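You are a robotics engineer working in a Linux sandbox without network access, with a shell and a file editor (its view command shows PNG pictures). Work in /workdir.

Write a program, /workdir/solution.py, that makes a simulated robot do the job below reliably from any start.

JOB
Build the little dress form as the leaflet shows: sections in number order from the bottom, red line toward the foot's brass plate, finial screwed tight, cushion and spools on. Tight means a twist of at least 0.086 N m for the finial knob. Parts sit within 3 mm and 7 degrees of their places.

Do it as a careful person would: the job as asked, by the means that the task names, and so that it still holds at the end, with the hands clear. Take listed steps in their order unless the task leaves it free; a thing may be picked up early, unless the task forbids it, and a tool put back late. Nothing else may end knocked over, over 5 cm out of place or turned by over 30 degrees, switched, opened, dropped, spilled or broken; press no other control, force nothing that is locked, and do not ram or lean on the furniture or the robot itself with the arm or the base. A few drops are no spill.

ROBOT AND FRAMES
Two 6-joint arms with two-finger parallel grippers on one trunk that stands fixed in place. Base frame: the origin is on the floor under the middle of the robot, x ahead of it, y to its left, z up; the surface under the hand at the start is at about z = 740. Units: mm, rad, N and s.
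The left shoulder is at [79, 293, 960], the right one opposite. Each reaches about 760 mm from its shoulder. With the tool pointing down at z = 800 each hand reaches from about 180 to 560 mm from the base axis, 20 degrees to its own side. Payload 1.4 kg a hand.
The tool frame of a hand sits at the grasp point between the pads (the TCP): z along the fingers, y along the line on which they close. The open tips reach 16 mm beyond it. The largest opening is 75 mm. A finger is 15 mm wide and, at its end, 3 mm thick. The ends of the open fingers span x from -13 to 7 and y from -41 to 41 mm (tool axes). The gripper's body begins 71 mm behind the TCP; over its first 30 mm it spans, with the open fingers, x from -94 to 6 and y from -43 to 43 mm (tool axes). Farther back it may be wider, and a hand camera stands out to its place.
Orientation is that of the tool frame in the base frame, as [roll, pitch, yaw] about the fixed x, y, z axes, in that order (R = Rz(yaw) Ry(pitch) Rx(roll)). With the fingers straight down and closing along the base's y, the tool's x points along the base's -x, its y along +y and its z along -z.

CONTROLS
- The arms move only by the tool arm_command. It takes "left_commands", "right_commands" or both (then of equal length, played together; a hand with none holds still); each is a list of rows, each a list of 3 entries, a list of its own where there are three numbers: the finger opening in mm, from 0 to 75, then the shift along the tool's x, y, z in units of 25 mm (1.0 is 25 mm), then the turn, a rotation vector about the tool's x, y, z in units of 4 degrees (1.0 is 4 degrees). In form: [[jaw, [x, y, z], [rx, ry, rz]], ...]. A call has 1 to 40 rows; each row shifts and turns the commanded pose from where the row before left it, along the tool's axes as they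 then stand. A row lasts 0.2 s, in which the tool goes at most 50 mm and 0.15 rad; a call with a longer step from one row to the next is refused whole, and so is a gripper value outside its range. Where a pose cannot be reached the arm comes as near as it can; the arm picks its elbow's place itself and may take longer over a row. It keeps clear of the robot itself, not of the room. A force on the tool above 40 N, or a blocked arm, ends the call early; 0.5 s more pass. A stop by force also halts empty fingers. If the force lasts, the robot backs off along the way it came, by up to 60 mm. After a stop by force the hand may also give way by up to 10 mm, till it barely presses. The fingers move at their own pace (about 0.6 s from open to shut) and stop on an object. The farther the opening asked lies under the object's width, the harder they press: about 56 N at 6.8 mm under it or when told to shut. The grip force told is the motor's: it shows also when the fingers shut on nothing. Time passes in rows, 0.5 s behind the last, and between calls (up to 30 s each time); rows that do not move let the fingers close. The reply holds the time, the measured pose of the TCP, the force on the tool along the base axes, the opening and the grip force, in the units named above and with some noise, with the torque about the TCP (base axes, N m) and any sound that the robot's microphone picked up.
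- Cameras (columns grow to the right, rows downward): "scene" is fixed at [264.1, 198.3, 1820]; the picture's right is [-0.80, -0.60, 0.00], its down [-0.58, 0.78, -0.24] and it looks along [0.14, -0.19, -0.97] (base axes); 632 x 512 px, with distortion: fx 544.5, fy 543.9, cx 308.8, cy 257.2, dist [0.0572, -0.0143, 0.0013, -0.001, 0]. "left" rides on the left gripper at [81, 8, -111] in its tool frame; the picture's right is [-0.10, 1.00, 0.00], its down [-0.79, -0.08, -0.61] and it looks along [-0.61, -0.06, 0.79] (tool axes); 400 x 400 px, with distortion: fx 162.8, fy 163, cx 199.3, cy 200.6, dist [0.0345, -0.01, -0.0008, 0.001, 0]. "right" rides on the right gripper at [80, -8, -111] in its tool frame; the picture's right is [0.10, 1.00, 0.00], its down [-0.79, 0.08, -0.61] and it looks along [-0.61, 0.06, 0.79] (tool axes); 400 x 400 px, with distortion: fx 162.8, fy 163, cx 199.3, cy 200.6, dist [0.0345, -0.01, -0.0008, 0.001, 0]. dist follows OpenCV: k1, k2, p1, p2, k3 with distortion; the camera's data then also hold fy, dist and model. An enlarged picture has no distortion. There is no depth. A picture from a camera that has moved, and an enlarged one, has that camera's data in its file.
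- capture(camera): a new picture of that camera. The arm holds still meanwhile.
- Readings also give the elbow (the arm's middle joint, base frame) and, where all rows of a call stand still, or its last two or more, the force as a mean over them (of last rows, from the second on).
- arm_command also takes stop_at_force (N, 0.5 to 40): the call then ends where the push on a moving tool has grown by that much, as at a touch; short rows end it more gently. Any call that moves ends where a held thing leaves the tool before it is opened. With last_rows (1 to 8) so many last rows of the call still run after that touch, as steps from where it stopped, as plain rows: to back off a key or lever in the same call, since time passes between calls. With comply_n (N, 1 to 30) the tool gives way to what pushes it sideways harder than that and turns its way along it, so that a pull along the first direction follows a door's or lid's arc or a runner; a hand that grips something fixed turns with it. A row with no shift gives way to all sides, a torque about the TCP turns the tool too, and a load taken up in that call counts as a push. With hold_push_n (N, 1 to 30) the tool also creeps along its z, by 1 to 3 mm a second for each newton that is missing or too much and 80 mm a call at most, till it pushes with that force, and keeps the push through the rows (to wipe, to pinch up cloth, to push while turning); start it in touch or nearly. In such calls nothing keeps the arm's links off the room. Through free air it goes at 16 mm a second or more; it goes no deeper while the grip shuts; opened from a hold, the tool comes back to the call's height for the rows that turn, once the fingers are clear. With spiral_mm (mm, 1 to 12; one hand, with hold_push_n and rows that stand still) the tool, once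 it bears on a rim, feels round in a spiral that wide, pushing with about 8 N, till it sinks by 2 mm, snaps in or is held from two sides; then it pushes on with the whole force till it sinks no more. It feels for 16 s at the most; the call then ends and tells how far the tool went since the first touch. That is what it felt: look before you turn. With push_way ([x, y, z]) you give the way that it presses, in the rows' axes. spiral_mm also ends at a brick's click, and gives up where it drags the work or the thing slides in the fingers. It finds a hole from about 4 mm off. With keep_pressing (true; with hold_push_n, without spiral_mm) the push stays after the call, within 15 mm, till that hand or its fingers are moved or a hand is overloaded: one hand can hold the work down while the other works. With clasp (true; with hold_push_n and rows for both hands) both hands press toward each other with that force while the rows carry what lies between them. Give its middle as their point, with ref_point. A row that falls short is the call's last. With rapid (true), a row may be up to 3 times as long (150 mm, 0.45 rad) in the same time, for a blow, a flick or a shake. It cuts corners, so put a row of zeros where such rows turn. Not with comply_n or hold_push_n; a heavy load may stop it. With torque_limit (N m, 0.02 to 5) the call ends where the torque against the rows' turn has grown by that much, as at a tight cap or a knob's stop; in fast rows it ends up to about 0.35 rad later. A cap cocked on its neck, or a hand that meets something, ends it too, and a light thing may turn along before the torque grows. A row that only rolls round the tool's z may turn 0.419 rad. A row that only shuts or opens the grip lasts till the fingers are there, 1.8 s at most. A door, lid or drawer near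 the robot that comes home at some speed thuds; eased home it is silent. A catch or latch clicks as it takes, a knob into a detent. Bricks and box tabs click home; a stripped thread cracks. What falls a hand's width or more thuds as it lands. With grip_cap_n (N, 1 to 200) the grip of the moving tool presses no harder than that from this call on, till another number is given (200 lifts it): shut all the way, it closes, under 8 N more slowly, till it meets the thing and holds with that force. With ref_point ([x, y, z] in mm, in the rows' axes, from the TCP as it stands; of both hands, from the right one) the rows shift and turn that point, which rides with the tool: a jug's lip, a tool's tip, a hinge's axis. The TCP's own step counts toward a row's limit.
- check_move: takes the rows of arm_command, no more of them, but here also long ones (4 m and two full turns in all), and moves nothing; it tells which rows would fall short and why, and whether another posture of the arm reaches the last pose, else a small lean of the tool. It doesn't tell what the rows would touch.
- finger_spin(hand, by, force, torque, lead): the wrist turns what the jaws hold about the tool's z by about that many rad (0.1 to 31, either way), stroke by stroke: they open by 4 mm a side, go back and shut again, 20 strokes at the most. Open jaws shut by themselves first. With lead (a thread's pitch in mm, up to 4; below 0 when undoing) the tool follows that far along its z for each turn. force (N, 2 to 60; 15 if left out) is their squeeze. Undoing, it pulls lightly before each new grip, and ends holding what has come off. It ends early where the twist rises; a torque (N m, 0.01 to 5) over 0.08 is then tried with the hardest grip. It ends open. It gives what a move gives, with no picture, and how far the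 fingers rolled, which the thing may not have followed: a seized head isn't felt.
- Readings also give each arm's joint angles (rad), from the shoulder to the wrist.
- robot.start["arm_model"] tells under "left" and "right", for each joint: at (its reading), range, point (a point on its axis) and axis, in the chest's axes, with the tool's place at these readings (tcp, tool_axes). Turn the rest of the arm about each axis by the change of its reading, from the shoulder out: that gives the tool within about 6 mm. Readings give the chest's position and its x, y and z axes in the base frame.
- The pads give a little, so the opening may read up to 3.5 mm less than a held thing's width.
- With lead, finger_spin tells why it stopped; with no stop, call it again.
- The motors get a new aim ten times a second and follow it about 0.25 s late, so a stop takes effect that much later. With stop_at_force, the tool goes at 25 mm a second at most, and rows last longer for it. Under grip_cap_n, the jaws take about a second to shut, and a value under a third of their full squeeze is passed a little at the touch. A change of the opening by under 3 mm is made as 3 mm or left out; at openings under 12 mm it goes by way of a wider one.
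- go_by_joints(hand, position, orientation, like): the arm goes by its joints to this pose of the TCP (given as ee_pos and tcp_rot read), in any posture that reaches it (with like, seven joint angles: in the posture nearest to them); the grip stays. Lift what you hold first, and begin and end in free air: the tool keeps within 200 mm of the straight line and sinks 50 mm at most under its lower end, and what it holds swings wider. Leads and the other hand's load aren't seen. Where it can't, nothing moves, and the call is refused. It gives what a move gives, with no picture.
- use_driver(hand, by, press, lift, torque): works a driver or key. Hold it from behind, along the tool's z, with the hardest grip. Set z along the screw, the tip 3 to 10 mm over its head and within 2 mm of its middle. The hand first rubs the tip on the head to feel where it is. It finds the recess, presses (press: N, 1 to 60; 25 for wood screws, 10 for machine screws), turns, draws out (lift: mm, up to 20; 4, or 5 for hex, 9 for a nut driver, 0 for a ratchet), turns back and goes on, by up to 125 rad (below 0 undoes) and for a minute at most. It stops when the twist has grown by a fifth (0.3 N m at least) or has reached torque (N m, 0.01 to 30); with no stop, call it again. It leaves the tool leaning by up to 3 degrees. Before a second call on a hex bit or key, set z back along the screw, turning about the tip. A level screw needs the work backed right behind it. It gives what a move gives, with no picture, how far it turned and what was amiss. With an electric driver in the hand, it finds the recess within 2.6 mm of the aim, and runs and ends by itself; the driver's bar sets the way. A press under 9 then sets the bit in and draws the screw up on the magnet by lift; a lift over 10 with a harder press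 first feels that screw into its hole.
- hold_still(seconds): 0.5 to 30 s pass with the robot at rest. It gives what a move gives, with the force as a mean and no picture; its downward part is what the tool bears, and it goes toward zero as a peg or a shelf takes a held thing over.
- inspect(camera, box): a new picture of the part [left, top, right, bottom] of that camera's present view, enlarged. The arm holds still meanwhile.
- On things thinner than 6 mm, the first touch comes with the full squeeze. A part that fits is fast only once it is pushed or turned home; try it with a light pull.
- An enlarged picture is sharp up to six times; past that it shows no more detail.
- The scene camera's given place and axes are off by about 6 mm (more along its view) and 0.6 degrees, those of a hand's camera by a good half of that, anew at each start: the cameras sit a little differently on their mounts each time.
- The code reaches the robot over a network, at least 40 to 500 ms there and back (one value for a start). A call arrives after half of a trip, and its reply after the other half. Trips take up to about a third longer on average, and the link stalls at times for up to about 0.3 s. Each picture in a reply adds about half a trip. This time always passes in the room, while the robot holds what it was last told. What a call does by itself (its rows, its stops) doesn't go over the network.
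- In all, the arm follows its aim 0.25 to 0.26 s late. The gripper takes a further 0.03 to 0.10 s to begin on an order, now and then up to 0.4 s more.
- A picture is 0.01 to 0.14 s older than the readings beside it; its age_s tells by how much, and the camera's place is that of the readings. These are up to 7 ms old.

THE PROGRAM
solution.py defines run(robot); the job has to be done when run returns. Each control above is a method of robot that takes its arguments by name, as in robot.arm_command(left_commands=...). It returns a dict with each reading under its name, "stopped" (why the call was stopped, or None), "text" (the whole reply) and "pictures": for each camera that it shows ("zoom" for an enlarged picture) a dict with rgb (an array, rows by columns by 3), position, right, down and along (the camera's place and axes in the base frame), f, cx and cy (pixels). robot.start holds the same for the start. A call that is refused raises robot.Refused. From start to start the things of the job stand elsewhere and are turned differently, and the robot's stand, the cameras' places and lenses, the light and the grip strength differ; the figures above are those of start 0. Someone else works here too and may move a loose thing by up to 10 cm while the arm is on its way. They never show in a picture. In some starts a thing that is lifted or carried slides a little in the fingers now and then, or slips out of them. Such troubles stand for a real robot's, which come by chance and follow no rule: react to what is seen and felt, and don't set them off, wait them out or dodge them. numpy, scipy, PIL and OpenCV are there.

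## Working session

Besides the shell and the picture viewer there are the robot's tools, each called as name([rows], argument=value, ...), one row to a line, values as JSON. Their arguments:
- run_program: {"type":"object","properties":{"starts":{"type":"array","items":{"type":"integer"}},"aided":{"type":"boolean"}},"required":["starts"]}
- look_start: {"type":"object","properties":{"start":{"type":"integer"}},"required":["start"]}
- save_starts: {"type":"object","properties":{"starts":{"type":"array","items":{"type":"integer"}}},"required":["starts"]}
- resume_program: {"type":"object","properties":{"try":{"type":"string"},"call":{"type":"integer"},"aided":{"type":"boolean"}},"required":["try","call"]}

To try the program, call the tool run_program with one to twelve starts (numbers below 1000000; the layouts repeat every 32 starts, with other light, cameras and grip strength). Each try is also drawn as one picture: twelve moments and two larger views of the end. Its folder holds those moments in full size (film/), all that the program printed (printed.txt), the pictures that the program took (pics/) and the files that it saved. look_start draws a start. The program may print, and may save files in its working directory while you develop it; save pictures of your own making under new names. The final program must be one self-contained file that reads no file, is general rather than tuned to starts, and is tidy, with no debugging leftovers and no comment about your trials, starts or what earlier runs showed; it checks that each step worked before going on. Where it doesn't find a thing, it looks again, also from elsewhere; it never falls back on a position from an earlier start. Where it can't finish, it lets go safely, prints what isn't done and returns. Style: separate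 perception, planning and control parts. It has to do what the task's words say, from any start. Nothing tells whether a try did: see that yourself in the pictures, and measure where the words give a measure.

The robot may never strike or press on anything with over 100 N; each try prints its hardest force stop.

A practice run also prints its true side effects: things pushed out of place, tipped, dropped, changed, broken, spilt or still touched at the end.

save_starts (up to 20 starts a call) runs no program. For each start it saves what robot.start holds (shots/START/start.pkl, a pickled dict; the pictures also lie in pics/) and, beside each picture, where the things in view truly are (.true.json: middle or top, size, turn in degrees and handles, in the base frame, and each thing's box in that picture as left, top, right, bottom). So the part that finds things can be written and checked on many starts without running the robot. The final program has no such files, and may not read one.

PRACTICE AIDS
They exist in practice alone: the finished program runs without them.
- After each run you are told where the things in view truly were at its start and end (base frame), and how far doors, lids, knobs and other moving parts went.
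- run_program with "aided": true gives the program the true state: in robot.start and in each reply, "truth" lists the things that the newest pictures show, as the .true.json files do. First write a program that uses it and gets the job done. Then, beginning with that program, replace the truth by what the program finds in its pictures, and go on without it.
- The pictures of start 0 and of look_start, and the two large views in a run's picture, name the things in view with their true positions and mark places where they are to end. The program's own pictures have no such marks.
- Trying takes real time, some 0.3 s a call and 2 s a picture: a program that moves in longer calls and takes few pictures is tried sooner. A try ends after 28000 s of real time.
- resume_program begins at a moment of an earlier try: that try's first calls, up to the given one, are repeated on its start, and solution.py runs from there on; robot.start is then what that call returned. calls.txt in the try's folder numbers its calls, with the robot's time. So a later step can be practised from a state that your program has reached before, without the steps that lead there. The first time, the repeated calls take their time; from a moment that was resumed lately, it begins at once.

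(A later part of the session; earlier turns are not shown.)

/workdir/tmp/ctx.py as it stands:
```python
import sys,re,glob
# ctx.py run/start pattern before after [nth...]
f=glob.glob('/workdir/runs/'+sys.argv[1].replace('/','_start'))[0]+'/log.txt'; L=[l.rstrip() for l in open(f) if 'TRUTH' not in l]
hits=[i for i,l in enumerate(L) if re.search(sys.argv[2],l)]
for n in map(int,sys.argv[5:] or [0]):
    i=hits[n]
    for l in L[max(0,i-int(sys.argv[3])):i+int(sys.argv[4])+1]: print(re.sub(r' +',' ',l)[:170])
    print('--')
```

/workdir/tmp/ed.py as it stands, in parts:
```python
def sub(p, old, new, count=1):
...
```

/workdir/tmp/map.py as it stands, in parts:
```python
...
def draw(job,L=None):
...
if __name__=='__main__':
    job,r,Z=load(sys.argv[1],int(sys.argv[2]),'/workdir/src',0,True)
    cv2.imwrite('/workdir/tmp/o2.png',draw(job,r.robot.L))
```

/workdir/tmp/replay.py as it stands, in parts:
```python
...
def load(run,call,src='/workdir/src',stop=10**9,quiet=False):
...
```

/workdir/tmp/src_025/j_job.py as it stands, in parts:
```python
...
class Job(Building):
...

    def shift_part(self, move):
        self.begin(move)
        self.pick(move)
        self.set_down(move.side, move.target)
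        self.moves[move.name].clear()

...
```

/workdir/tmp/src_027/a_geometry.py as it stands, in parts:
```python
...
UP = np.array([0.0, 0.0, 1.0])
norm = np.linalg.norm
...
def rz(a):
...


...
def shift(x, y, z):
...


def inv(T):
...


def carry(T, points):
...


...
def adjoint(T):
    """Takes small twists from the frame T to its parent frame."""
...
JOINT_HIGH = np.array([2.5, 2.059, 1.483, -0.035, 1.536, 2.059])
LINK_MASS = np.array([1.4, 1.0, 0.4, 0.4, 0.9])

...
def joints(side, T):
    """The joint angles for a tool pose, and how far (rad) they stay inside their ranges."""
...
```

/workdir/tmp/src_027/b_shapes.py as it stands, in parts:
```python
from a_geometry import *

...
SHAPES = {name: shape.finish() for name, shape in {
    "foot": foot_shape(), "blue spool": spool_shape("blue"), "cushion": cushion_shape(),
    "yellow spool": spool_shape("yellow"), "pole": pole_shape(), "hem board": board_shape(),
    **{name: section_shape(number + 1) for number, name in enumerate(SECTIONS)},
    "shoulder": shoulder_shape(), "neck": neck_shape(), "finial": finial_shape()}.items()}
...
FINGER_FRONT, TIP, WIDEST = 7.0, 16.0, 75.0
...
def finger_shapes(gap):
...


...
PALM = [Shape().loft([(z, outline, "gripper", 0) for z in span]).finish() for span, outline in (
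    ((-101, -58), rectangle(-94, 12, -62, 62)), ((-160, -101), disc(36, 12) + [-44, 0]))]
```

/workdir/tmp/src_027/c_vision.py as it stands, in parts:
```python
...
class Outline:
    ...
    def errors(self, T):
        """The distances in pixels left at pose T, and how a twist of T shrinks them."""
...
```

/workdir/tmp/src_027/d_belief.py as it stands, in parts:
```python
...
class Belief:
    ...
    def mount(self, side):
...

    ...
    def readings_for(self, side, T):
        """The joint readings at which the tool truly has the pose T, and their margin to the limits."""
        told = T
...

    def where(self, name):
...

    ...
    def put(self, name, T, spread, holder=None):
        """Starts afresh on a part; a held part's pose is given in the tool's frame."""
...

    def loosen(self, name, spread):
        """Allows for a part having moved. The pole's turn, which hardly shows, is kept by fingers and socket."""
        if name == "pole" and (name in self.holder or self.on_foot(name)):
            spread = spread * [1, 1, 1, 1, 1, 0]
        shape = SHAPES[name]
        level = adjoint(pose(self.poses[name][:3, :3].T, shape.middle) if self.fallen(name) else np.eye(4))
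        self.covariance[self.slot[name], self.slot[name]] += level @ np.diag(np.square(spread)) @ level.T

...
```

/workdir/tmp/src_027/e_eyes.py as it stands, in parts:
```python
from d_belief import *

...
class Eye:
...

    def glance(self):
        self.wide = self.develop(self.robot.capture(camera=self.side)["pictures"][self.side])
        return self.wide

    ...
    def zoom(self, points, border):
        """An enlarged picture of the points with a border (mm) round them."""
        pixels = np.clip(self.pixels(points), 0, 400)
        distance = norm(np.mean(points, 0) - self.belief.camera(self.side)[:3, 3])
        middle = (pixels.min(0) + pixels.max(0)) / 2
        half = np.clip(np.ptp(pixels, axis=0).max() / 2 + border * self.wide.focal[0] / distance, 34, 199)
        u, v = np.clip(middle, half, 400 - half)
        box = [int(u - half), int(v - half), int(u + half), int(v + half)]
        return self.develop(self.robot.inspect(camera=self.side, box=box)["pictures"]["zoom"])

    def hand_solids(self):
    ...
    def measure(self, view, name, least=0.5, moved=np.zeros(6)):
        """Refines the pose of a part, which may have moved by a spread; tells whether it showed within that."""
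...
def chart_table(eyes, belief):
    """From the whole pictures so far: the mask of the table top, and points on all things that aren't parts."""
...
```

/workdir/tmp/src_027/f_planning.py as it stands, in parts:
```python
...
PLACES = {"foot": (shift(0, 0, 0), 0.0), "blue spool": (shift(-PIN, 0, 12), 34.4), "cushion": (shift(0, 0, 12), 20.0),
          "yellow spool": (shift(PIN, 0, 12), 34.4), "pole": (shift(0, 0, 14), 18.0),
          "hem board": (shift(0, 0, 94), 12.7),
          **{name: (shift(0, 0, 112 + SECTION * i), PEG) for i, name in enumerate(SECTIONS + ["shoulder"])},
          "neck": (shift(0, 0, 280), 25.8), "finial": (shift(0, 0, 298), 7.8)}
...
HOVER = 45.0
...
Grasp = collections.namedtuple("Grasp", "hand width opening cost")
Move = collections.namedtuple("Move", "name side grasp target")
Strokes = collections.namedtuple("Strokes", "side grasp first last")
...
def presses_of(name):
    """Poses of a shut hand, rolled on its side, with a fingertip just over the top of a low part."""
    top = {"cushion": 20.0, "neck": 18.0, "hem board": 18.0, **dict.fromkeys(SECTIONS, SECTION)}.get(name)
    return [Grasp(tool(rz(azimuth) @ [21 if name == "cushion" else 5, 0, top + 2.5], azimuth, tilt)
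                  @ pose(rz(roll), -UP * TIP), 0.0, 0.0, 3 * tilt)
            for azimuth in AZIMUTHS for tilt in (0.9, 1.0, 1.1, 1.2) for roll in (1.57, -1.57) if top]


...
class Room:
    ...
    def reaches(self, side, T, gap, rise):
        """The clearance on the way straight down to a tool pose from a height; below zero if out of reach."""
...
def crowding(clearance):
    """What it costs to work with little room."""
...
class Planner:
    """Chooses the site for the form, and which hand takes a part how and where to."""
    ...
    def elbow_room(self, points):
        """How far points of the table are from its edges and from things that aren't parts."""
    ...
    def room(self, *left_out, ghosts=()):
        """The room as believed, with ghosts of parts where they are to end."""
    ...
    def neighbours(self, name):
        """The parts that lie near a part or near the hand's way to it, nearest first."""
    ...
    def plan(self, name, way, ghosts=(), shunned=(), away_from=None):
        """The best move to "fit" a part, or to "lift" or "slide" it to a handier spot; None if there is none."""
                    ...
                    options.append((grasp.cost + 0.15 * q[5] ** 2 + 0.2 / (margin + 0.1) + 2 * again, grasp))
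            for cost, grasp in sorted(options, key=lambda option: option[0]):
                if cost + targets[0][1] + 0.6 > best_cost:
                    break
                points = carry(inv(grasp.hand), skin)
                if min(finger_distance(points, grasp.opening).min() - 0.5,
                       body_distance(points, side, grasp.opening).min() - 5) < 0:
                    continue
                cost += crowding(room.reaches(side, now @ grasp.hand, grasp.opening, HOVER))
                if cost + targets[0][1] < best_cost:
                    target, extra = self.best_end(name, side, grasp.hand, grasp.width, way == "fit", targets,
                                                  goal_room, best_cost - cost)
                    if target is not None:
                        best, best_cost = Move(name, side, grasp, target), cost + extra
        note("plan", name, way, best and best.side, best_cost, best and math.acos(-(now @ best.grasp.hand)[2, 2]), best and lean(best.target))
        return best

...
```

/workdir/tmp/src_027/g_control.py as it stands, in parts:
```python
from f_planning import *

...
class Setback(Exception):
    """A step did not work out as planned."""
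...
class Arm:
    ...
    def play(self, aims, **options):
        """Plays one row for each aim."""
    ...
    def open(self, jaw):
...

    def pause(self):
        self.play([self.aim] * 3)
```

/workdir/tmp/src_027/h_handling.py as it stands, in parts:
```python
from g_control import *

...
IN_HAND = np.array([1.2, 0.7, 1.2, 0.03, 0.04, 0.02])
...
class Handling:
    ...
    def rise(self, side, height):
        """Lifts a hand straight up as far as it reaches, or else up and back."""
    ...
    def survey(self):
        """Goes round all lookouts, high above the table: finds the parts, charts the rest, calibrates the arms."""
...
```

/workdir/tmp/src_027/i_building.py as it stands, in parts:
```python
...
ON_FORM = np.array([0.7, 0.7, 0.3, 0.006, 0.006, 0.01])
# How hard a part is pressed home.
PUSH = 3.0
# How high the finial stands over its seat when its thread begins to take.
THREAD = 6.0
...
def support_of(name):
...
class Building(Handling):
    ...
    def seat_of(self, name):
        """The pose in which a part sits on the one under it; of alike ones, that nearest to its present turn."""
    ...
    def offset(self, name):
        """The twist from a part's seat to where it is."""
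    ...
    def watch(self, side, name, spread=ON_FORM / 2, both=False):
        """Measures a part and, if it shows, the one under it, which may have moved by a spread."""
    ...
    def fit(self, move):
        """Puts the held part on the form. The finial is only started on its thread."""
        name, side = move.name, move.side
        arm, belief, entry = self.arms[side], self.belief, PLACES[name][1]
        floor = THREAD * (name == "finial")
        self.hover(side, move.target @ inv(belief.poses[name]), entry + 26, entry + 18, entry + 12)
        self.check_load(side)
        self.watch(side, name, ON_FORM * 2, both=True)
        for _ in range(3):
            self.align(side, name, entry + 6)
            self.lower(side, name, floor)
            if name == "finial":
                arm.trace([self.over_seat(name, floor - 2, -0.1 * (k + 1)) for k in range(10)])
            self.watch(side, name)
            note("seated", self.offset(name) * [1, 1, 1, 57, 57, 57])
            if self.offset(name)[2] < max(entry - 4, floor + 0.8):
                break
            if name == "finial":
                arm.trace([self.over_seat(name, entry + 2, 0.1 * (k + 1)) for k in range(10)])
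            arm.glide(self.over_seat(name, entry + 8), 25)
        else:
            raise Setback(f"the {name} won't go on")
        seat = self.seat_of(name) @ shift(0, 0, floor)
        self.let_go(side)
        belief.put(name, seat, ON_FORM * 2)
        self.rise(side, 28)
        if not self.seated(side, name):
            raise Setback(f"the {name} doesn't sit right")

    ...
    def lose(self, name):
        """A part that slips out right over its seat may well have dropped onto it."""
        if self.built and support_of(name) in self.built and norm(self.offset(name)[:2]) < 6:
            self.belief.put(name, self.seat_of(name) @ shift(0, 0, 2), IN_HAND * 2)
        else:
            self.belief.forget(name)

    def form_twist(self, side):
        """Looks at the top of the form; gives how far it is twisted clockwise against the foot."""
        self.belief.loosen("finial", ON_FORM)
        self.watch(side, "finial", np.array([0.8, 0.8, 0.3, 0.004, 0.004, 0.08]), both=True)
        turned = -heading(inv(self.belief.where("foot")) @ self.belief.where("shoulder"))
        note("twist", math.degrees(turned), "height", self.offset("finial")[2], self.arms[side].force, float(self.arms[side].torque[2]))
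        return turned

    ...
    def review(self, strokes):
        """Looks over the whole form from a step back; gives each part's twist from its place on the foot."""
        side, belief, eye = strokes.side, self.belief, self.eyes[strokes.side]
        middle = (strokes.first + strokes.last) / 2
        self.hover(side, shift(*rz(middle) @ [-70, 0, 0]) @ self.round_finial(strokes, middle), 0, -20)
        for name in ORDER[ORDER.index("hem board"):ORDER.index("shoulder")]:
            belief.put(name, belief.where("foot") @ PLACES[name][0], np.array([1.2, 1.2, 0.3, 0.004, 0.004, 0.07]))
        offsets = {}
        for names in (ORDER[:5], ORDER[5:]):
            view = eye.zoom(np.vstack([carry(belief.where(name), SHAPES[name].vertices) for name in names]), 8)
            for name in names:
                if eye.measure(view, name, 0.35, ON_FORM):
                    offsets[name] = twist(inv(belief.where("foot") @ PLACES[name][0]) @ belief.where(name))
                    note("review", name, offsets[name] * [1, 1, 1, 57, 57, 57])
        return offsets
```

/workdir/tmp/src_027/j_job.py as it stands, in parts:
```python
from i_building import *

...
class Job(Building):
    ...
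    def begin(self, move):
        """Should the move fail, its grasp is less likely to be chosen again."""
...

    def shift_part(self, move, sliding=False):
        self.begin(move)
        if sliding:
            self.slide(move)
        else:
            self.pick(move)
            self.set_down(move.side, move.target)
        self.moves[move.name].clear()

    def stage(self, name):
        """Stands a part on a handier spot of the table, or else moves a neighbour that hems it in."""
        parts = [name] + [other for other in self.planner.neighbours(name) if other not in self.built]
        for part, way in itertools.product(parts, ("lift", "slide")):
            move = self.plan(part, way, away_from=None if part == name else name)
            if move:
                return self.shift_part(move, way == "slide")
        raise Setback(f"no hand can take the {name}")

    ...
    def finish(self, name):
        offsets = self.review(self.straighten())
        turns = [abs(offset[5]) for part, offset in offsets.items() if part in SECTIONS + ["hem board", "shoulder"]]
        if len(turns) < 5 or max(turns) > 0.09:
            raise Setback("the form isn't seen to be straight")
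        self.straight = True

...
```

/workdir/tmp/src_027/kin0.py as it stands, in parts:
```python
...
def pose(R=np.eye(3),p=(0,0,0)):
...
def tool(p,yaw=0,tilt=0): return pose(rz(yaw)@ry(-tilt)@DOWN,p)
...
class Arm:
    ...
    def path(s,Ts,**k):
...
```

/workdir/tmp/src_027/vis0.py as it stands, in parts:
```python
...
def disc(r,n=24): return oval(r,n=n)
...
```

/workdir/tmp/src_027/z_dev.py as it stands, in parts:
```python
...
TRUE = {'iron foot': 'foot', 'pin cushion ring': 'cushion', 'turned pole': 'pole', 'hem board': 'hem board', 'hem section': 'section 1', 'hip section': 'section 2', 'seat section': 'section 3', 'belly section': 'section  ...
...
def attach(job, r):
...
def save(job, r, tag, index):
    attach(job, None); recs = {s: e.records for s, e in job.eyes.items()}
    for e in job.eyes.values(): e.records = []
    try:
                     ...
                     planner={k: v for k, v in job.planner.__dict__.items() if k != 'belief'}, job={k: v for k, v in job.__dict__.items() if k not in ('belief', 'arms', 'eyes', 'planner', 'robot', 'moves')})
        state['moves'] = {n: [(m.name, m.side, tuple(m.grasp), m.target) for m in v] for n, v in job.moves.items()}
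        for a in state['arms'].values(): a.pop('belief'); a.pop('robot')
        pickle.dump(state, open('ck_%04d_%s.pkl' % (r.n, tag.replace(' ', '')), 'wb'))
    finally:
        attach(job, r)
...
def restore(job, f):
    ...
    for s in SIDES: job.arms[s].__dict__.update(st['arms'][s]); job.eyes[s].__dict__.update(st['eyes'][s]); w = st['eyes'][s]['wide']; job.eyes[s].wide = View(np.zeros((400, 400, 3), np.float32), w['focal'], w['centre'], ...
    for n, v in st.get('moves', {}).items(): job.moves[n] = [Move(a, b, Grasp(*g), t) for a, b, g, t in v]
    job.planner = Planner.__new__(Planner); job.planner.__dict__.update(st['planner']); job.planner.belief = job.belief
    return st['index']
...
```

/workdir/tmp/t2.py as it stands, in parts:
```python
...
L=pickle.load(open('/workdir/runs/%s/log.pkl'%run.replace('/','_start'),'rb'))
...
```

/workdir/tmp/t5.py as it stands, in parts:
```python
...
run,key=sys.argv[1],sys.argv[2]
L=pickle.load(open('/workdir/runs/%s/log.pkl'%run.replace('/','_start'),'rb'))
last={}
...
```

View /workdir/tmp/o2.png

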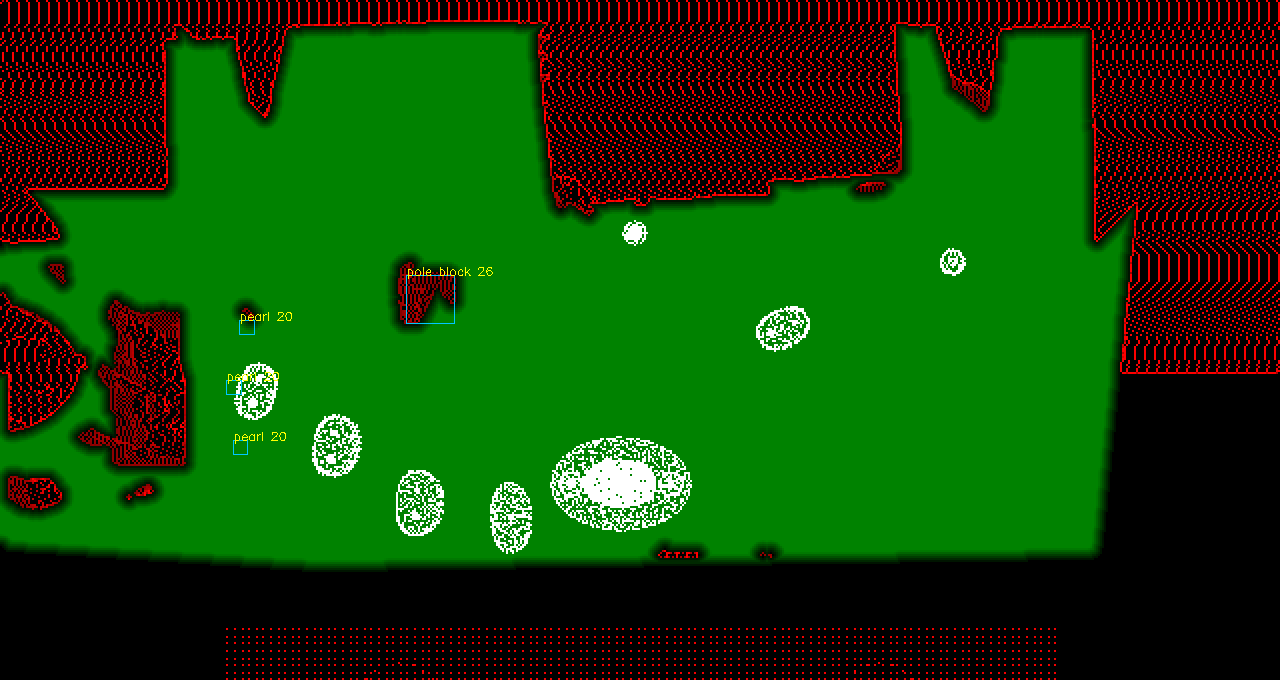

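View /workdir/tmp/o.png

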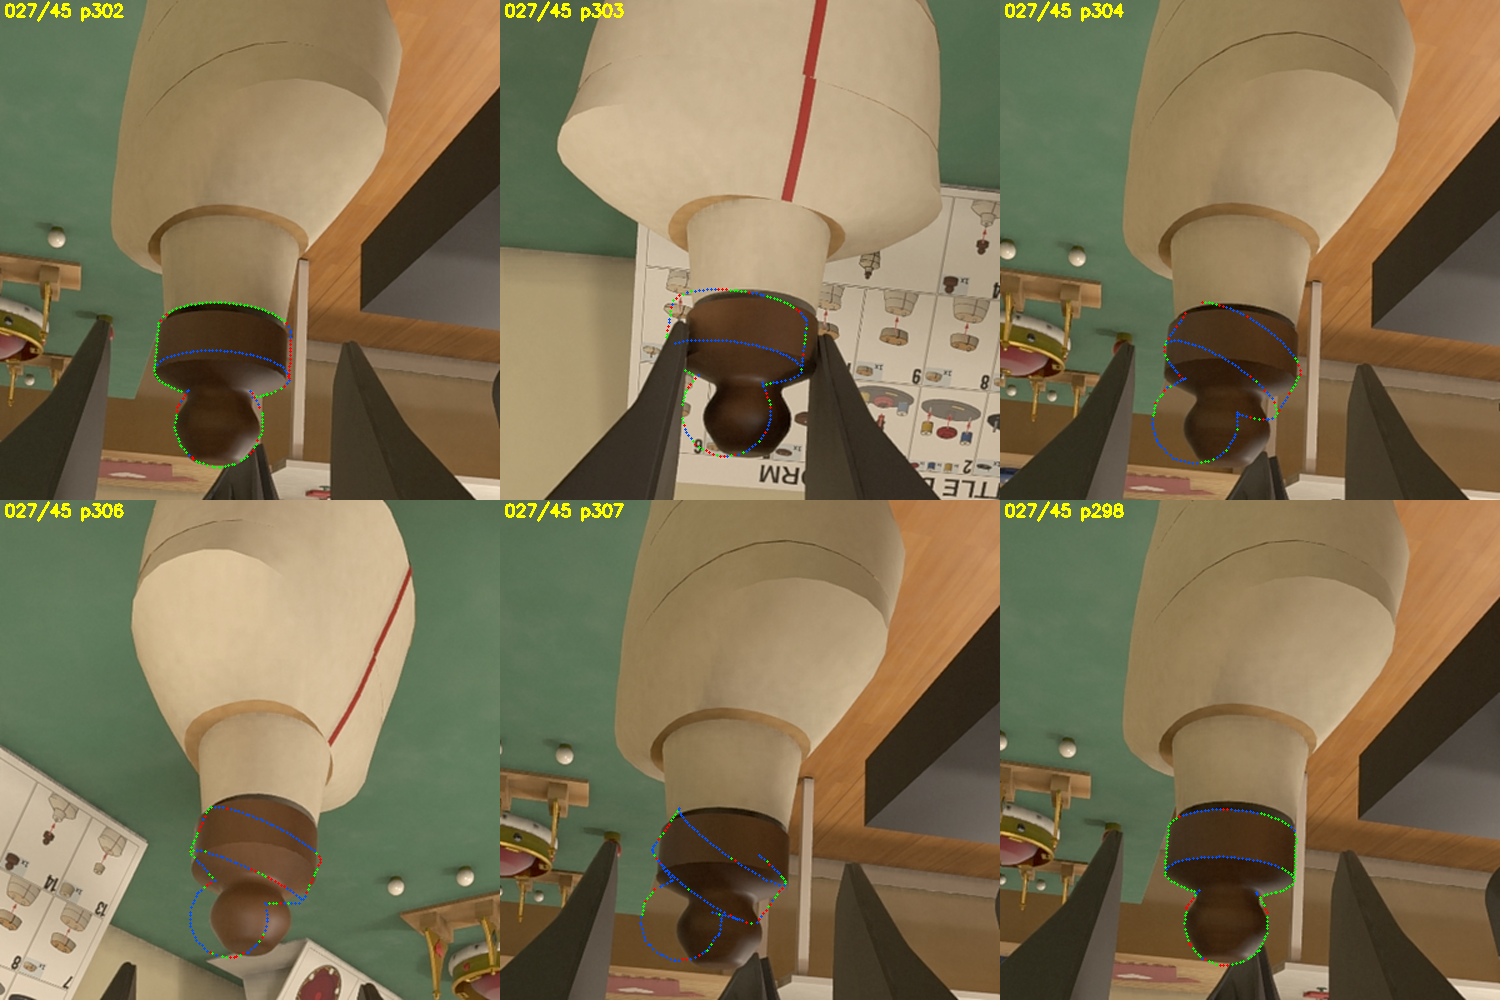

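```bash
cd /workdir && grep -hE "review|SETBACK" runs/027_start37/log.txt | sed -E 's/ +/ /g' | cut -c1-110 | grep -vE "spool|cushion|foot|pole|neck|finial" | head -44; python3 tmp/ctx.py 027/33 SETBACK 7 2 0; python3 tmp/ctx.py 027/46 SETBACK 5 1 0 1 2;  python3 tmp/ctx.py 027/45 SETBACK 5 1 0
```

```text
[c864 p343 t1582] review hem board [ 0.2 0.5 0.2 -0.3 0.3 -0.5] 
[c864 p343 t1582] review section 1 [ 0.3 0.8 0.2 0.1 0.3 -0.3] 
[c864 p343 t1582] review section 2 [ 0.8 0.5 0.2 -0.1 0.3 -0.2] 
[c864 p343 t1582] review section 3 [ 0.9 0.7 0.2 -0. 0.2 0.2] 
[c864 p343 t1582] review section 4 [ 0.6 1. 0.2 -0. 0.3 0. ] 
[c864 p343 t1582] review section 5 [ 0.9 0.7 0.3 -0.1 0.2 -0.9] 
[c864 p343 t1582] review section 6 [ 3.2 -0.1 0. 0.1 0.5 -9. ] 
[c864 p343 t1582] review section 7 [ 1.3 1.1 0.1 -0. 0.3 -0.9] 
[c864 p343 t1582] review shoulder [ 0.7 1.1 -0.4 0. -0.1 -0.3] 
[c864 p343 t1582] SETBACK the form isn't seen to be straight 
[c893 p356 t1613] review hem board [ 0.6 0.4 0.2 -0.1 0.2 0.5] 
[c893 p356 t1613] review section 1 [ 0.6 0.7 0.2 -0. 0.3 0.2] 
[c893 p356 t1613] review section 2 [ 1.3 0.3 0.2 -0.1 0.3 0.4] 
[c893 p356 t1613] review section 3 [ 1.4 0.1 0.2 -0. 0.1 1. ] 
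[c893 p356 t1613] review section 4 [1.4 0.1 0.2 0. 0.2 1.3] 
[c893 p356 t1613] review section 5 [ 1.3 0.1 0.2 -0.1 0.3 -0.1] 
[c893 p356 t1613] review section 6 [ 3.3 -0.8 0. 0.1 0.4 -7.8] 
[c893 p356 t1613] review section 7 [ 1.7 0.4 0. 0.1 0.1 -0.8] 
[c893 p356 t1613] review shoulder [ 1.5 0.3 -0.4 -0.2 0.2 -0.5] 
[c893 p356 t1613] SETBACK the form isn't seen to be straight 
[c922 p369 t1644] review hem board [ 0.6 0.3 0.1 -0.2 0.2 0.3] 
[c922 p369 t1644] review section 1 [ 0.7 0.5 0.1 -0.1 0.3 0.4] 
[c922 p369 t1644] review section 2 [ 1.3 0. 0. -0. 0.1 0.9] 
[c922 p369 t1644] review section 3 [ 1.4 -0. 0.1 -0.1 0.1 0.6] 
[c922 p369 t1644] review section 4 [ 1.3 0.2 0.1 -0.1 0.2 0.6] 
[c922 p369 t1644] review section 5 [ 1.2 0. 0.1 -0.2 0.2 -1. ] 
[c922 p369 t1644] review section 6 [ 3. -0.8 -0.1 0.1 0.3 -7.7] 
[c922 p369 t1644] review section 7 [ 1.3 0.6 -0. -0.1 0.2 -0.4] 
[c922 p369 t1644] review shoulder [ 1.3 0.8 -0.4 -0.2 0.1 -0.2] 
[c922 p369 t1644] SETBACK the form isn't seen to be straight 
[c951 p382 t1675] review hem board [ 0.9 0.4 0.1 -0.1 0. -2.9] 
[c951 p382 t1675] review section 1 [ 0.9 0.5 0.1 0.1 0.2 -2.7] 
[c951 p382 t1675] review section 2 [ 1.2 0.3 0.1 -0.1 0.2 -2.1] 
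[c951 p382 t1675] review section 3 [ 1.5 -0. 0.1 -0. 0. -1.1] 
[c951 p382 t1675] review section 4 [ 1.3 0. 0.1 -0.1 0.1 -0.2] 
[c951 p382 t1675] review section 5 [ 1.4 -0.1 0.1 -0.1 0.1 -0.6] 
[c951 p382 t1675] review section 6 [ 2.4 -0.2 -0. -0. 0.2 -2.9] 
[c951 p382 t1675] review section 7 [ 1.8 0.2 -0. -0. 0.1 -0.4] 
[c951 p382 t1675] review shoulder [ 1.7 -0.1 -0.2 -0.4 0.3 -0.1] 
[c146 p70 t209] measure section 2 q=0.78 n=42 px=2.76 True 1.56 chi=3
[c146 p70 t209] measure section 7 q=0.88 n=72 px=1.59 True 0.94 chi=1
[c146 p70 t209] measure section 6 q=0.55 n=23 px=3.12 True 1.20 chi=1
[c147 p70 t215] settle [ 0.1 0.1 -0.1]
[c149 p71 t216] measure section 3 q=0.00 n=0 px=0.28 False 1.64 chi=1
[c149 p71 t216] measure section 3 q=0.01 n=3 px=0.28 False 3.71 chi=1
[c149 p71 t216] measure section 3 q=0.03 n=10 px=0.28 False 8.31 chi=1
[c149 p71 t216] SETBACK the section 3 isn't between the fingers
[c152 p72 t220] measure foot q=0.65 n=62 px=2.25 True 2.07 chi=3
[c152 p72 t220] measure section 2 q=0.79 n=42 px=2.73 True 1.46 chi=1
--
[c284 p119 t454] ===== make_handy cushion
[c284 p119 t454] plan cushion fit None inf None None
[c284 p119 t454] plan cushion lift left 13.73 0.92 0.00
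[c289 p120 t465] measure cushion q=0.81 n=244 px=0.22 True 3.07 chi=3
[c290 p121 t465] measure pole q=0.95 n=77 px=1.06 True 1.35 chi=1
[c290 p121 t465] SETBACK there is no room to take the cushion
[c293 p122 t469] measure pole q=0.82 n=76 px=1.18 True 1.88 chi=1
--
[c304 p125 t497] ===== add blue spool
[c304 p125 t497] plan blue spool fit right 2.12 0.38 0.00
[c309 p126 t510] measure blue spool q=0.00 n=0 px=0.19 False 2.44 chi=11
[c309 p126 t510] measure blue spool q=0.00 n=0 px=0.19 False 6.49 chi=11
[c309 p126 t510] measure blue spool q=0.00 n=0 px=0.19 False 14.92 chi=11
[c309 p126 t510] SETBACK the blue spool isn't where it was
[c311 p127 t512] measure section 1 q=0.79 n=57 px=1.89 True 1.78 chi=2
--
[c633 p245 t1136] measure section 7 q=0.93 n=372 px=0.24 True 1.52 chi=2
[c633 p245 t1136] at [-1.1 -0. -0.1]
[c634 p245 t1139] gripped section 7 gap 56.50 width 56.50 force [ 0.4 -0.3 2.1] moved [-0.2 -1.9 0.7]
[c636 p246 t1140] measure section 7 q=0.92 n=355 px=0.24 True 4.07 chi=4
[c636 p246 t1140] lifted section 7 gap 54.50 force [-0.2 0.5 -0.9] slid [-0.5 0.3 -1. 4.8 -0.3 0.3]
[c636 p246 t1140] SETBACK a pose is out of reach
[c639 p247 t1143] measure section 7 q=0.91 n=352 px=0.24 True 5.76 chi=0
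--
[c125 p67 t160] ===== stage neck
[c125 p67 t160] plan neck lift right 3.42 0.38 0.00
[c130 p68 t171] measure neck q=0.00 n=0 px=0.19 False 2.79 chi=1
[c130 p68 t171] measure neck q=0.00 n=0 px=0.19 False 6.62 chi=1
[c130 p68 t171] measure neck q=0.00 n=0 px=0.19 False 14.98 chi=1
[c130 p68 t171] SETBACK the neck isn't where it was
[c132 p69 t172] measure section 7 q=0.84 n=50 px=2.00 True 2.48 chi=2
--
```

```bash
cd /workdir
cat > tmp/e1.py <<'E'
import sys; sys.path.insert(0,'/workdir/tmp')
from ed import sub
sub('e_eyes','''        self.records.append((view, self.belief.camera(self.side), self.hand_solids()))
''','''        self.records.append((view, self.arm.q, self.belief.pushed[self.side], self.arm.gap))
''')
sub('e_eyes','''    def hand_solids(self):
        T = inv(self.belief.mount(self.side))
        return [(shape, T) for shape in PALM + finger_shapes(round(self.arm.gap))]
''','''    def hand_solids(self, gap=None):
        T = inv(self.belief.mount(self.side))
        return [(shape, T) for shape in PALM + finger_shapes(round(self.arm.gap if gap is None else gap))]
''')
sub('e_eyes','''        for view, camera, hand in eye.records:
''','''        for view, q, pushed, gap in eye.records:
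            camera, hand = belief.hand(eye.side, q, pushed) @ belief.mount(eye.side), eye.hand_solids(gap)
''')
E
cat tmp/ed.py; python3 tmp/e1.py
cat > tmp/t6.py <<'E'
import sys; sys.path.insert(0,'/workdir/tmp')
from replay import *
import pickle
for run in sys.argv[1:]:
    job,r,Z=load(run,0,'/workdir/src',10**9,True)
    job.survey()
    Z.attach(job,None)
    pickle.dump((job.belief,job.eyes,r.robot.L[:140]),open('/workdir/tmp/sv_%s.pkl'%run.replace('/','_'),'wb'))
E
(python3 tmp/t6.py 027/32 027/33 027/34 027/35 027/36 027/37 & python3 tmp/t6.py 027/39 027/40 027/44 027/45 027/46 027/47; wait) 2>&1 | tail; ls -la tmp/sv_*
```

```text
def sub(p, old, new, count=1):
    p='/workdir/src/'+p; s=open(p).read()
    assert s.count(old)>=1, ('not found', p, old)
    assert count!=1 or s.count(old)==1, ('ambiguous', p, old, s.count(old))
    open(p,'w').write(s.replace(old,new))
-rw-r--r-- 1 agent agent 69572779 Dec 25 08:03 tmp/sv_027_32.pkl
-rw-r--r-- 1 agent agent 65261498 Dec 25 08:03 tmp/sv_027_33.pkl
-rw-r--r-- 1 agent agent 64303427 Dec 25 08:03 tmp/sv_027_34.pkl
-rw-r--r-- 1 agent agent 70049086 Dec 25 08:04 tmp/sv_027_35.pkl
-rw-r--r-- 1 agent agent 68135779 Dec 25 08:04 tmp/sv_027_36.pkl
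-rw-r--r-- 1 agent agent 69570877 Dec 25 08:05 tmp/sv_027_37.pkl
-rw-r--r-- 1 agent agent 74359138 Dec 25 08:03 tmp/sv_027_39.pkl
-rw-r--r-- 1 agent agent 67658106 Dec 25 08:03 tmp/sv_027_40.pkl
-rw-r--r-- 1 agent agent 65257125 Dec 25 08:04 tmp/sv_027_44.pkl
-rw-r--r-- 1 agent agent 68134051 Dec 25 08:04 tmp/sv_027_45.pkl
-rw-r--r-- 1 agent agent 69093389 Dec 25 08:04 tmp/sv_027_46.pkl
-rw-r--r-- 1 agent agent 68617103 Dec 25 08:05 tmp/sv_027_47.pklTraceback (most recent call last):
  File "/workdir/tmp/e1.py", line 3, in <module>
    sub('e_eyes','''        self.records.append((view, self.belief.camera(self.side), self.hand_solids()))
    ~~~^^^^^^^^^^^^^^^^^^^^^^^^^^^^^^^^^^^^^^^^^^^^^^^^^^^^^^^^^^^^^^^^^^^^^^^^^^^^^^^^^^^^^^^^^^^^^^^^^^^
    ''','''        self.records.append((view, self.arm.q, self.belief.pushed[self.side], self.arm.gap))
    ^^^^^^^^^^^^^^^^^^^^^^^^^^^^^^^^^^^^^^^^^^^^^^^^^^^^^^^^^^^^^^^^^^^^^^^^^^^^^^^^^^^^^^^^^^^^^^^^^^^
    ''')
    ^^^^
  File "/workdir/tmp/ed.py", line 2, in sub
    p='/workdir/src/'+p; s=open(p).read()
                           ~~~~^^^
FileNotFoundError: [Errno 2] No such file or directory: '/workdir/src/e_eyes'
```

```bash
cd /workdir && sed -i "s|p='/workdir/src/'+p;|p='/workdir/src/'+p+('' if p.endswith('.py') else '.py');|" tmp/ed.py && python3 tmp/e1.py && (python3 tmp/t6.py 027/32 027/33 027/34 027/35 027/36 027/37 & python3 tmp/t6.py 027/39 027/40 027/44 027/45 027/46 027/47; wait) 2>&1 | tail
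cat > tmp/t7.py <<'E'
import sys,glob,pickle,types; sys.path.insert(0,'/workdir/tmp'); sys.path.insert(0,'/workdir/src')
from z_dev import *
import map as M
ims=[]
for f in sorted(glob.glob('/workdir/tmp/sv_*.pkl')):
    belief,eyes,L=pickle.load(open(f,'rb'))
    P=Planner(belief,*chart_table(eyes.values(),belief)); seen={}
    full=pickle.load(open('/workdir/runs/'+f[-10:-4].replace('_','_start')+'/log.pkl','rb'))
    for n,k,rr in full[:450]:
        for t in rr.get('truth') or []:
            if t['name'] not in TRUE and 'spool' not in t['name']: seen.setdefault((t['name'],round(t['centre'][0]/20),round(t['centre'][1]/20)),t)
    tree=cKDTree(P.fixtures); out=[]
    # gauge
    tr={}
    for n,k,rr in L[:100]:
        for t in rr.get('truth') or []:
            if t['name'] in TRUE and TRUE[t['name']] in belief.poses: tr[TRUE[t['name']]]=t['centre']
    A=np.array([tr[n][:2] for n in tr]); B=np.array([belief.poses[n][:2,3] for n in tr]); G=cv2.estimateAffinePartial2D(A,B)[0]
    for t in seen.values():
        c=G@[*t['centre'][:2],1]; s=np.array(t['size'])/2
        if 'pearl' in t['name']: pts=np.array([[*(c+v),750] for v in disc(9,8)]+[[*c,760]])
        elif 'block' in t['name']: pts=np.array([[*(c+rz(np.radians(t['yaw']))[:2,:2]@(s[:2]*[a,b])),740+2*s[2]] for a in(-1,0,1) for b in (-1,0,1)])
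        else: out.append(t['name'][:8]); continue
        d=[tree.query(p)[0]*(P.elbow_room(p)>0 or (P.fixtures[norm(P.fixtures[:,:2]-p[:2],axis=1)<12,2].max(initial=0)<p[2])) for p in pts]
        out.append('%s %.0f'%(t['name'][:5],max(d)))
    print(f[-6:-4],len(belief.poses),out)
    ims.append(cv2.resize(M.draw(types.SimpleNamespace(planner=P,belief=belief),full)[:600],None,fx=.5,fy=.5,interpolation=cv2.INTER_AREA))
cv2.imwrite('/workdir/tmp/o.png',np.vstack([np.hstack(ims[i:i+3]) for i in range(0,12,3)]))
E
python3 tmp/t7.py
```

```text
32 16 ['pearl 0']
33 16 []
34 16 ['pearl 0', 'leaflet', 'pearl 0', 'pole  0']
35 16 []
36 16 ['short di', 'pole  0', 'pearl 0', 'pearl 0', 'leaflet', 'short di', 'pearl 0']
37 16 ['pole  0', 'pearl 0', 'short di', 'short di']
39 16 ['pearl 0']
40 16 ['short di', 'leaflet', 'pole  0', 'pearl 0']
44 16 ['pole  0', 'pearl 0', 'pearl 0', 'pearl 0', 'leaflet', 'tall hea', 'short di']
45 16 ['pearl 0', 'pearl 0', 'leaflet', 'pole  0', 'pearl 0']
46 16 ['pole  0', 'pearl 0', 'leaflet', 'short di']
47 16 []
```

View /workdir/tmp/o.png

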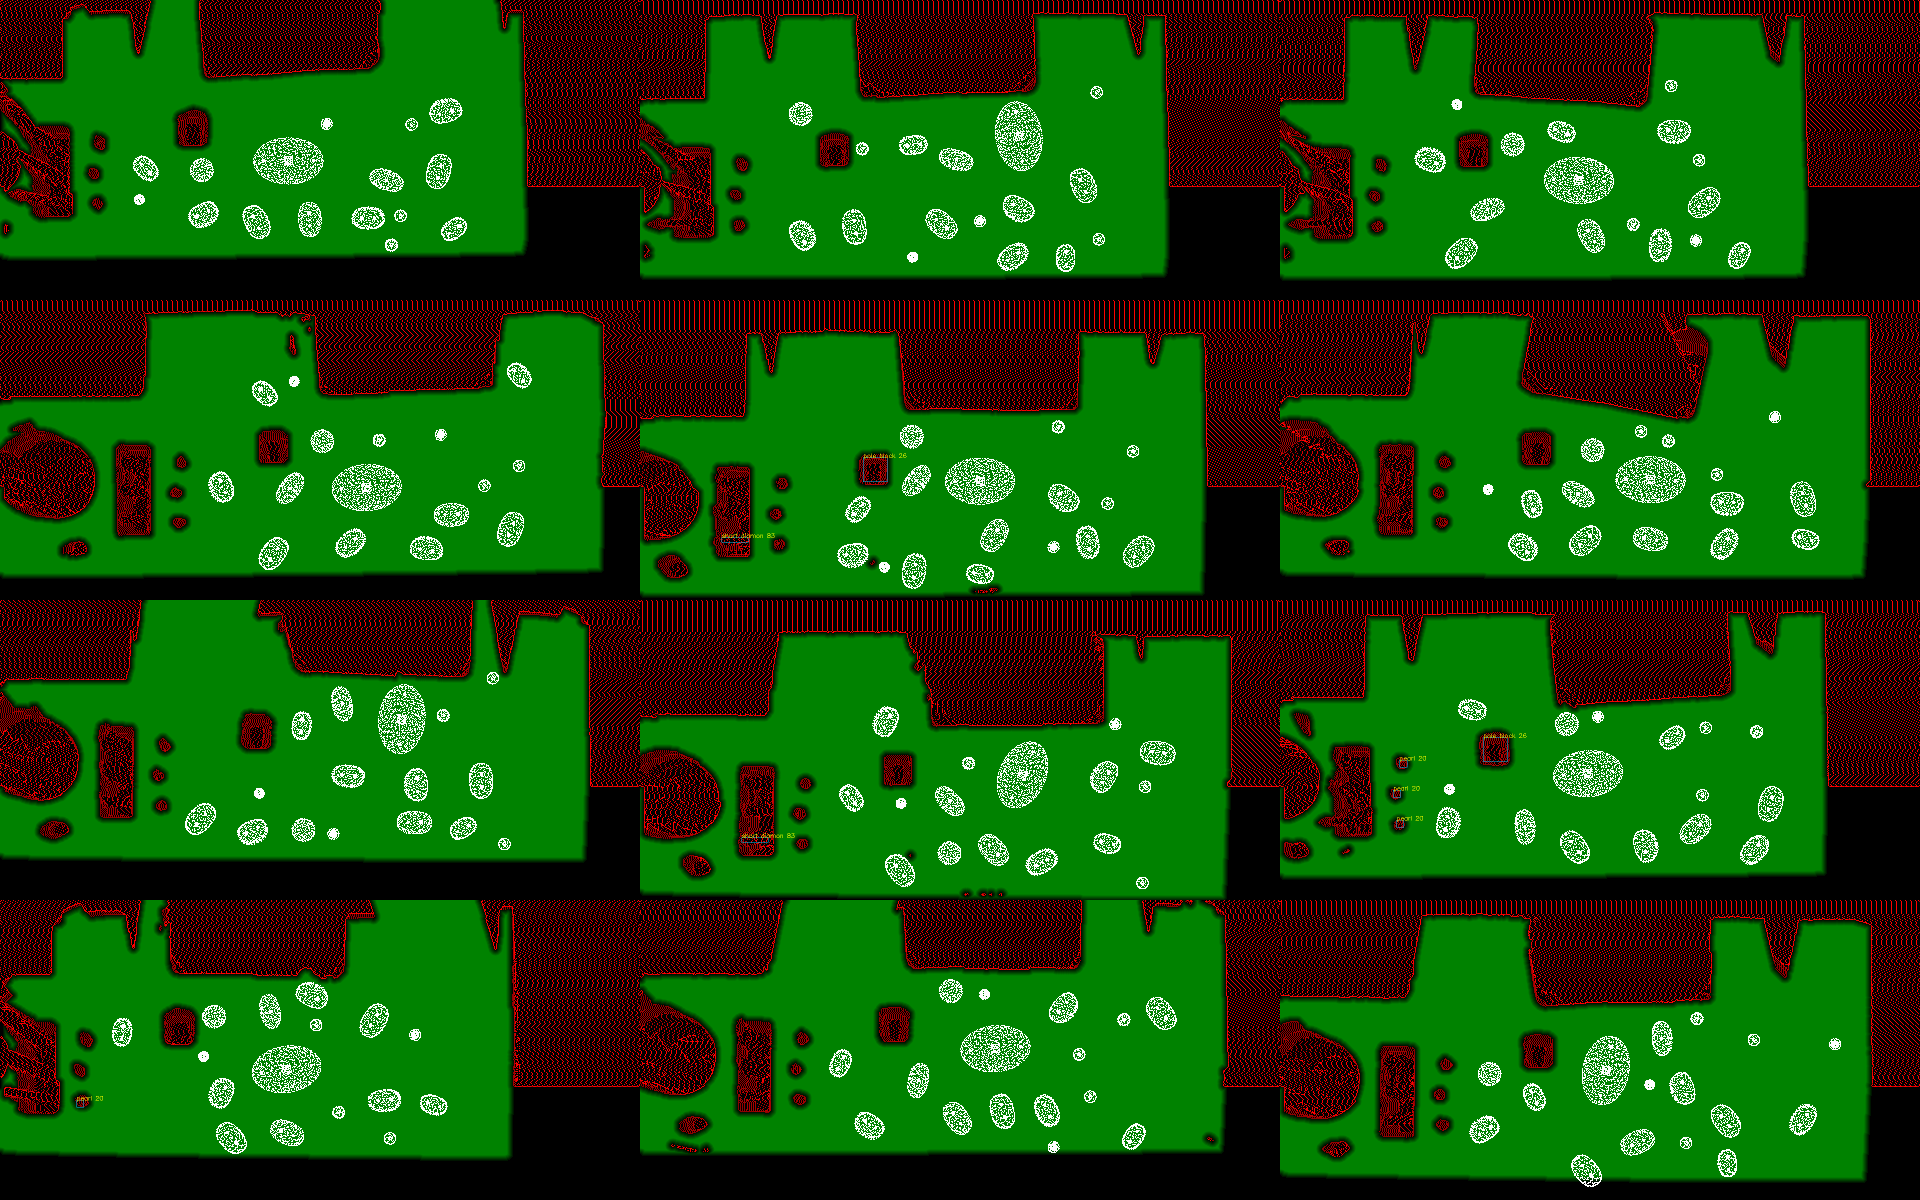

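```bash
cd /workdir && cat > tmp/e2.py <<'E'
import sys; sys.path.insert(0,'/workdir/tmp')
from ed import sub
# steady
sub('a_geometry','''LINK_MASS =''','''# The elbow's angle from which on an arm counts as stretched.
STRETCHED = -0.6
LINK_MASS =''')
sub('g_control','''    def pause(self):
        self.play([self.aim] * 3)
''','''    def pause(self):
        self.play([self.aim] * 3)

    def steady(self):
        """A stretched arm swings on after a move; waits till it is still."""
        for _ in range(8 if self.fresh and self.q[2] < STRETCHED else 0):
            before = self.q
            self.pause()
            if abs(self.q - before).max() < 0.003:
                break
''')
sub('e_eyes','''    def glance(self):
''','''    def glance(self):
        self.arm.steady()
''')
sub('e_eyes','''        pixels = np.clip(self.pixels(points), 0, 400)
''','''        self.arm.steady()
        pixels = np.clip(self.pixels(points), 0, 400)
''')
# planning
sub('f_planning','"name side grasp target")','"name way side grasp target cost")')
sub('f_planning','''    return [Grasp(tool(rz(azimuth) @ [21 if name == "cushion" else 5, 0, top + 2.5], azimuth, tilt)
                  @ pose(rz(roll), -UP * TIP), 0.0, 0.0, 3 * tilt)
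            for azimuth in AZIMUTHS for tilt in (0.9, 1.0, 1.1, 1.2) for roll in (1.57, -1.57) if top]
''','''    ways = itertools.product(AZIMUTHS, (0, 6, -6, 11, -11), (0.9, 1.0, 1.1, 1.2), (1.57, -1.57))
    return [Grasp(tool(rz(azimuth) @ [21 if name == "cushion" else 5, aside, top + 3.2], azimuth, tilt)
                  @ pose(rz(roll), -UP * TIP), 0.0, 0.0, 5 + 3 * tilt + abs(aside) / 8)
            for azimuth, aside, tilt, roll in ways if top and abs(aside) < SHAPES[name].radius / 2.5]
''')
sub('f_planning','''                cost += crowding(room.reaches(side, now @ grasp.hand, grasp.opening, HOVER))
''','''                overreach = max(STRETCHED - 0.25 - self.belief.readings_for(side, now @ grasp.hand)[0][2], 0)
                if overreach and way == "fit":
                    continue
                cost += 30 * overreach + crowding(room.reaches(side, now @ grasp.hand, grasp.opening, HOVER))
''')
sub('f_planning','''best, best_cost = Move(name, side, grasp, target), cost + extra''','''best, best_cost = Move(name, way, side, grasp, target, cost + extra), cost + extra''')
sub('j_job','''    def shift_part(self, move, sliding=False):
        self.begin(move)
        if sliding:
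''','''    def shift_part(self, move):
        self.begin(move)
        if move.way == "slide":
''')
sub('j_job','''        parts = [name] + [other for other in self.planner.neighbours(name) if other not in self.built]
        for part, way in itertools.product(parts, ("lift", "slide")):
            move = self.plan(part, way, away_from=None if part == name else name)
            if move:
                return self.shift_part(move, way == "slide")
''','''        for part in [name] + [other for other in self.planner.neighbours(name) if other not in self.built]:
            moves = [self.plan(part, way, away_from=None if part == name else name) for way in ("lift", "slide")]
            if any(moves):
                return self.shift_part(min(filter(None, moves), key=lambda move: move.cost))
''')
sub('z_dev','''(m.name, m.side, tuple(m.grasp), m.target)''','''(m.name, m.side, tuple(m.grasp), m.target)''')
sub('z_dev','''Move(a, b, Grasp(*g), t)''','''Move(a, 'lift', b, Grasp(*g), t, 0)''')
# anchoring
sub('d_belief','''    def loosen(self, name, spread):
''','''    def put_on(self, name, under, T, spread):
        """Starts afresh on a part that rests on another, and so shares that one's errors."""
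        self.put(name, T, spread)
        own, other, carried = self.slot[name], self.slot[under], adjoint(inv(T) @ self.poses[under])
        shared = carried @ self.covariance[other]
        self.covariance[own] += shared
        self.covariance[:, own] += shared.T
        self.covariance[own, own] += shared[:, other] @ carried.T

    def loosen(self, name, spread):
''')
sub('i_building','''        belief.put(name, seat, ON_FORM * 2)
        self.rise(side, 28)
''','''        belief.put_on(name, support_of(name), seat, ON_FORM * 2)
        self.rise(side, 28)
''')
sub('i_building','''            self.belief.put(name, self.seat_of(name) @ shift(0, 0, 2), IN_HAND * 2)
''','''            self.belief.put_on(name, support_of(name), self.seat_of(name) @ shift(0, 0, 2), IN_HAND * 2)
''')
sub('i_building','''        self.belief.loosen("finial", ON_FORM)
        self.watch(side, "finial", np.array([0.8, 0.8, 0.3, 0.004, 0.004, 0.08]), both=True)
''','''        eye, height = self.eyes[side], np.clip(self.offset("finial")[2], 0, THREAD + 1)
        view = eye.zoom(np.vstack([carry(self.belief.where(name), SHAPES[name].vertices)
                                   for name in ("shoulder", "finial")]), 8)
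        if not any(eye.measure(view, "shoulder", 0.4, SWAYING * scale) for scale in (1, [3] * 3 + [1] * 3, 6)):
            raise Setback("the shoulder doesn't show where it should")
        self.belief.put_on("finial", "shoulder", self.seat_of("finial") @ shift(0, 0, height), ON_STUD)
        if not any(eye.measure(view, "finial", 0.35, ON_STUD * scale) for scale in (0, [2, 2, 5, 1, 1, 0])):
            raise Setback("the finial doesn't show where it should")
''')
sub('i_building','''# How hard a part is pressed home.
''','''# The same for the top of the form while the finial is turned, and for the finial against that top.
SWAYING, ON_STUD = np.array([1.0, 1.0, 0.3, 0.004, 0.004, 0.08]), np.array([0.5, 0.5, 0.6, 0.015, 0.015, 0.01])
# How hard a part is pressed home.
''')
sub('i_building','''            belief.put(name, belief.where("foot") @ PLACES[name][0], np.array([1.2, 1.2, 0.3, 0.004, 0.004, 0.07]))
''','''            belief.put_on(name, "foot", belief.where("foot") @ PLACES[name][0], SWAYING)
''')
sub('j_job','''        if len(turns) < 5 or max(turns) > 0.09:
''','''        if len(turns) < 5 or ndimage.median_filter(turns, 3, mode="mirror").max() > 0.08:
''')
E
python3 tmp/e2.py; grep -n "sweep(" src/*.py
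```

```text
src/e_eyes.py:206:    def sweep(self, fixed=()):
src/h_handling.py:80:                self.eyes[side].sweep()
src/h_handling.py:94:                    self.eyes[side].sweep(self.built)
src/h_handling.py:107:        self.eyes[side].sweep([name, *self.built])
src/h_handling.py:181:        self.eyes[side].sweep(self.built)
src/h_handling.py:203:            self.eyes[side].sweep(self.built)
src/h_handling.py:224:            return self.eyes[side].sweep(self.built)
```

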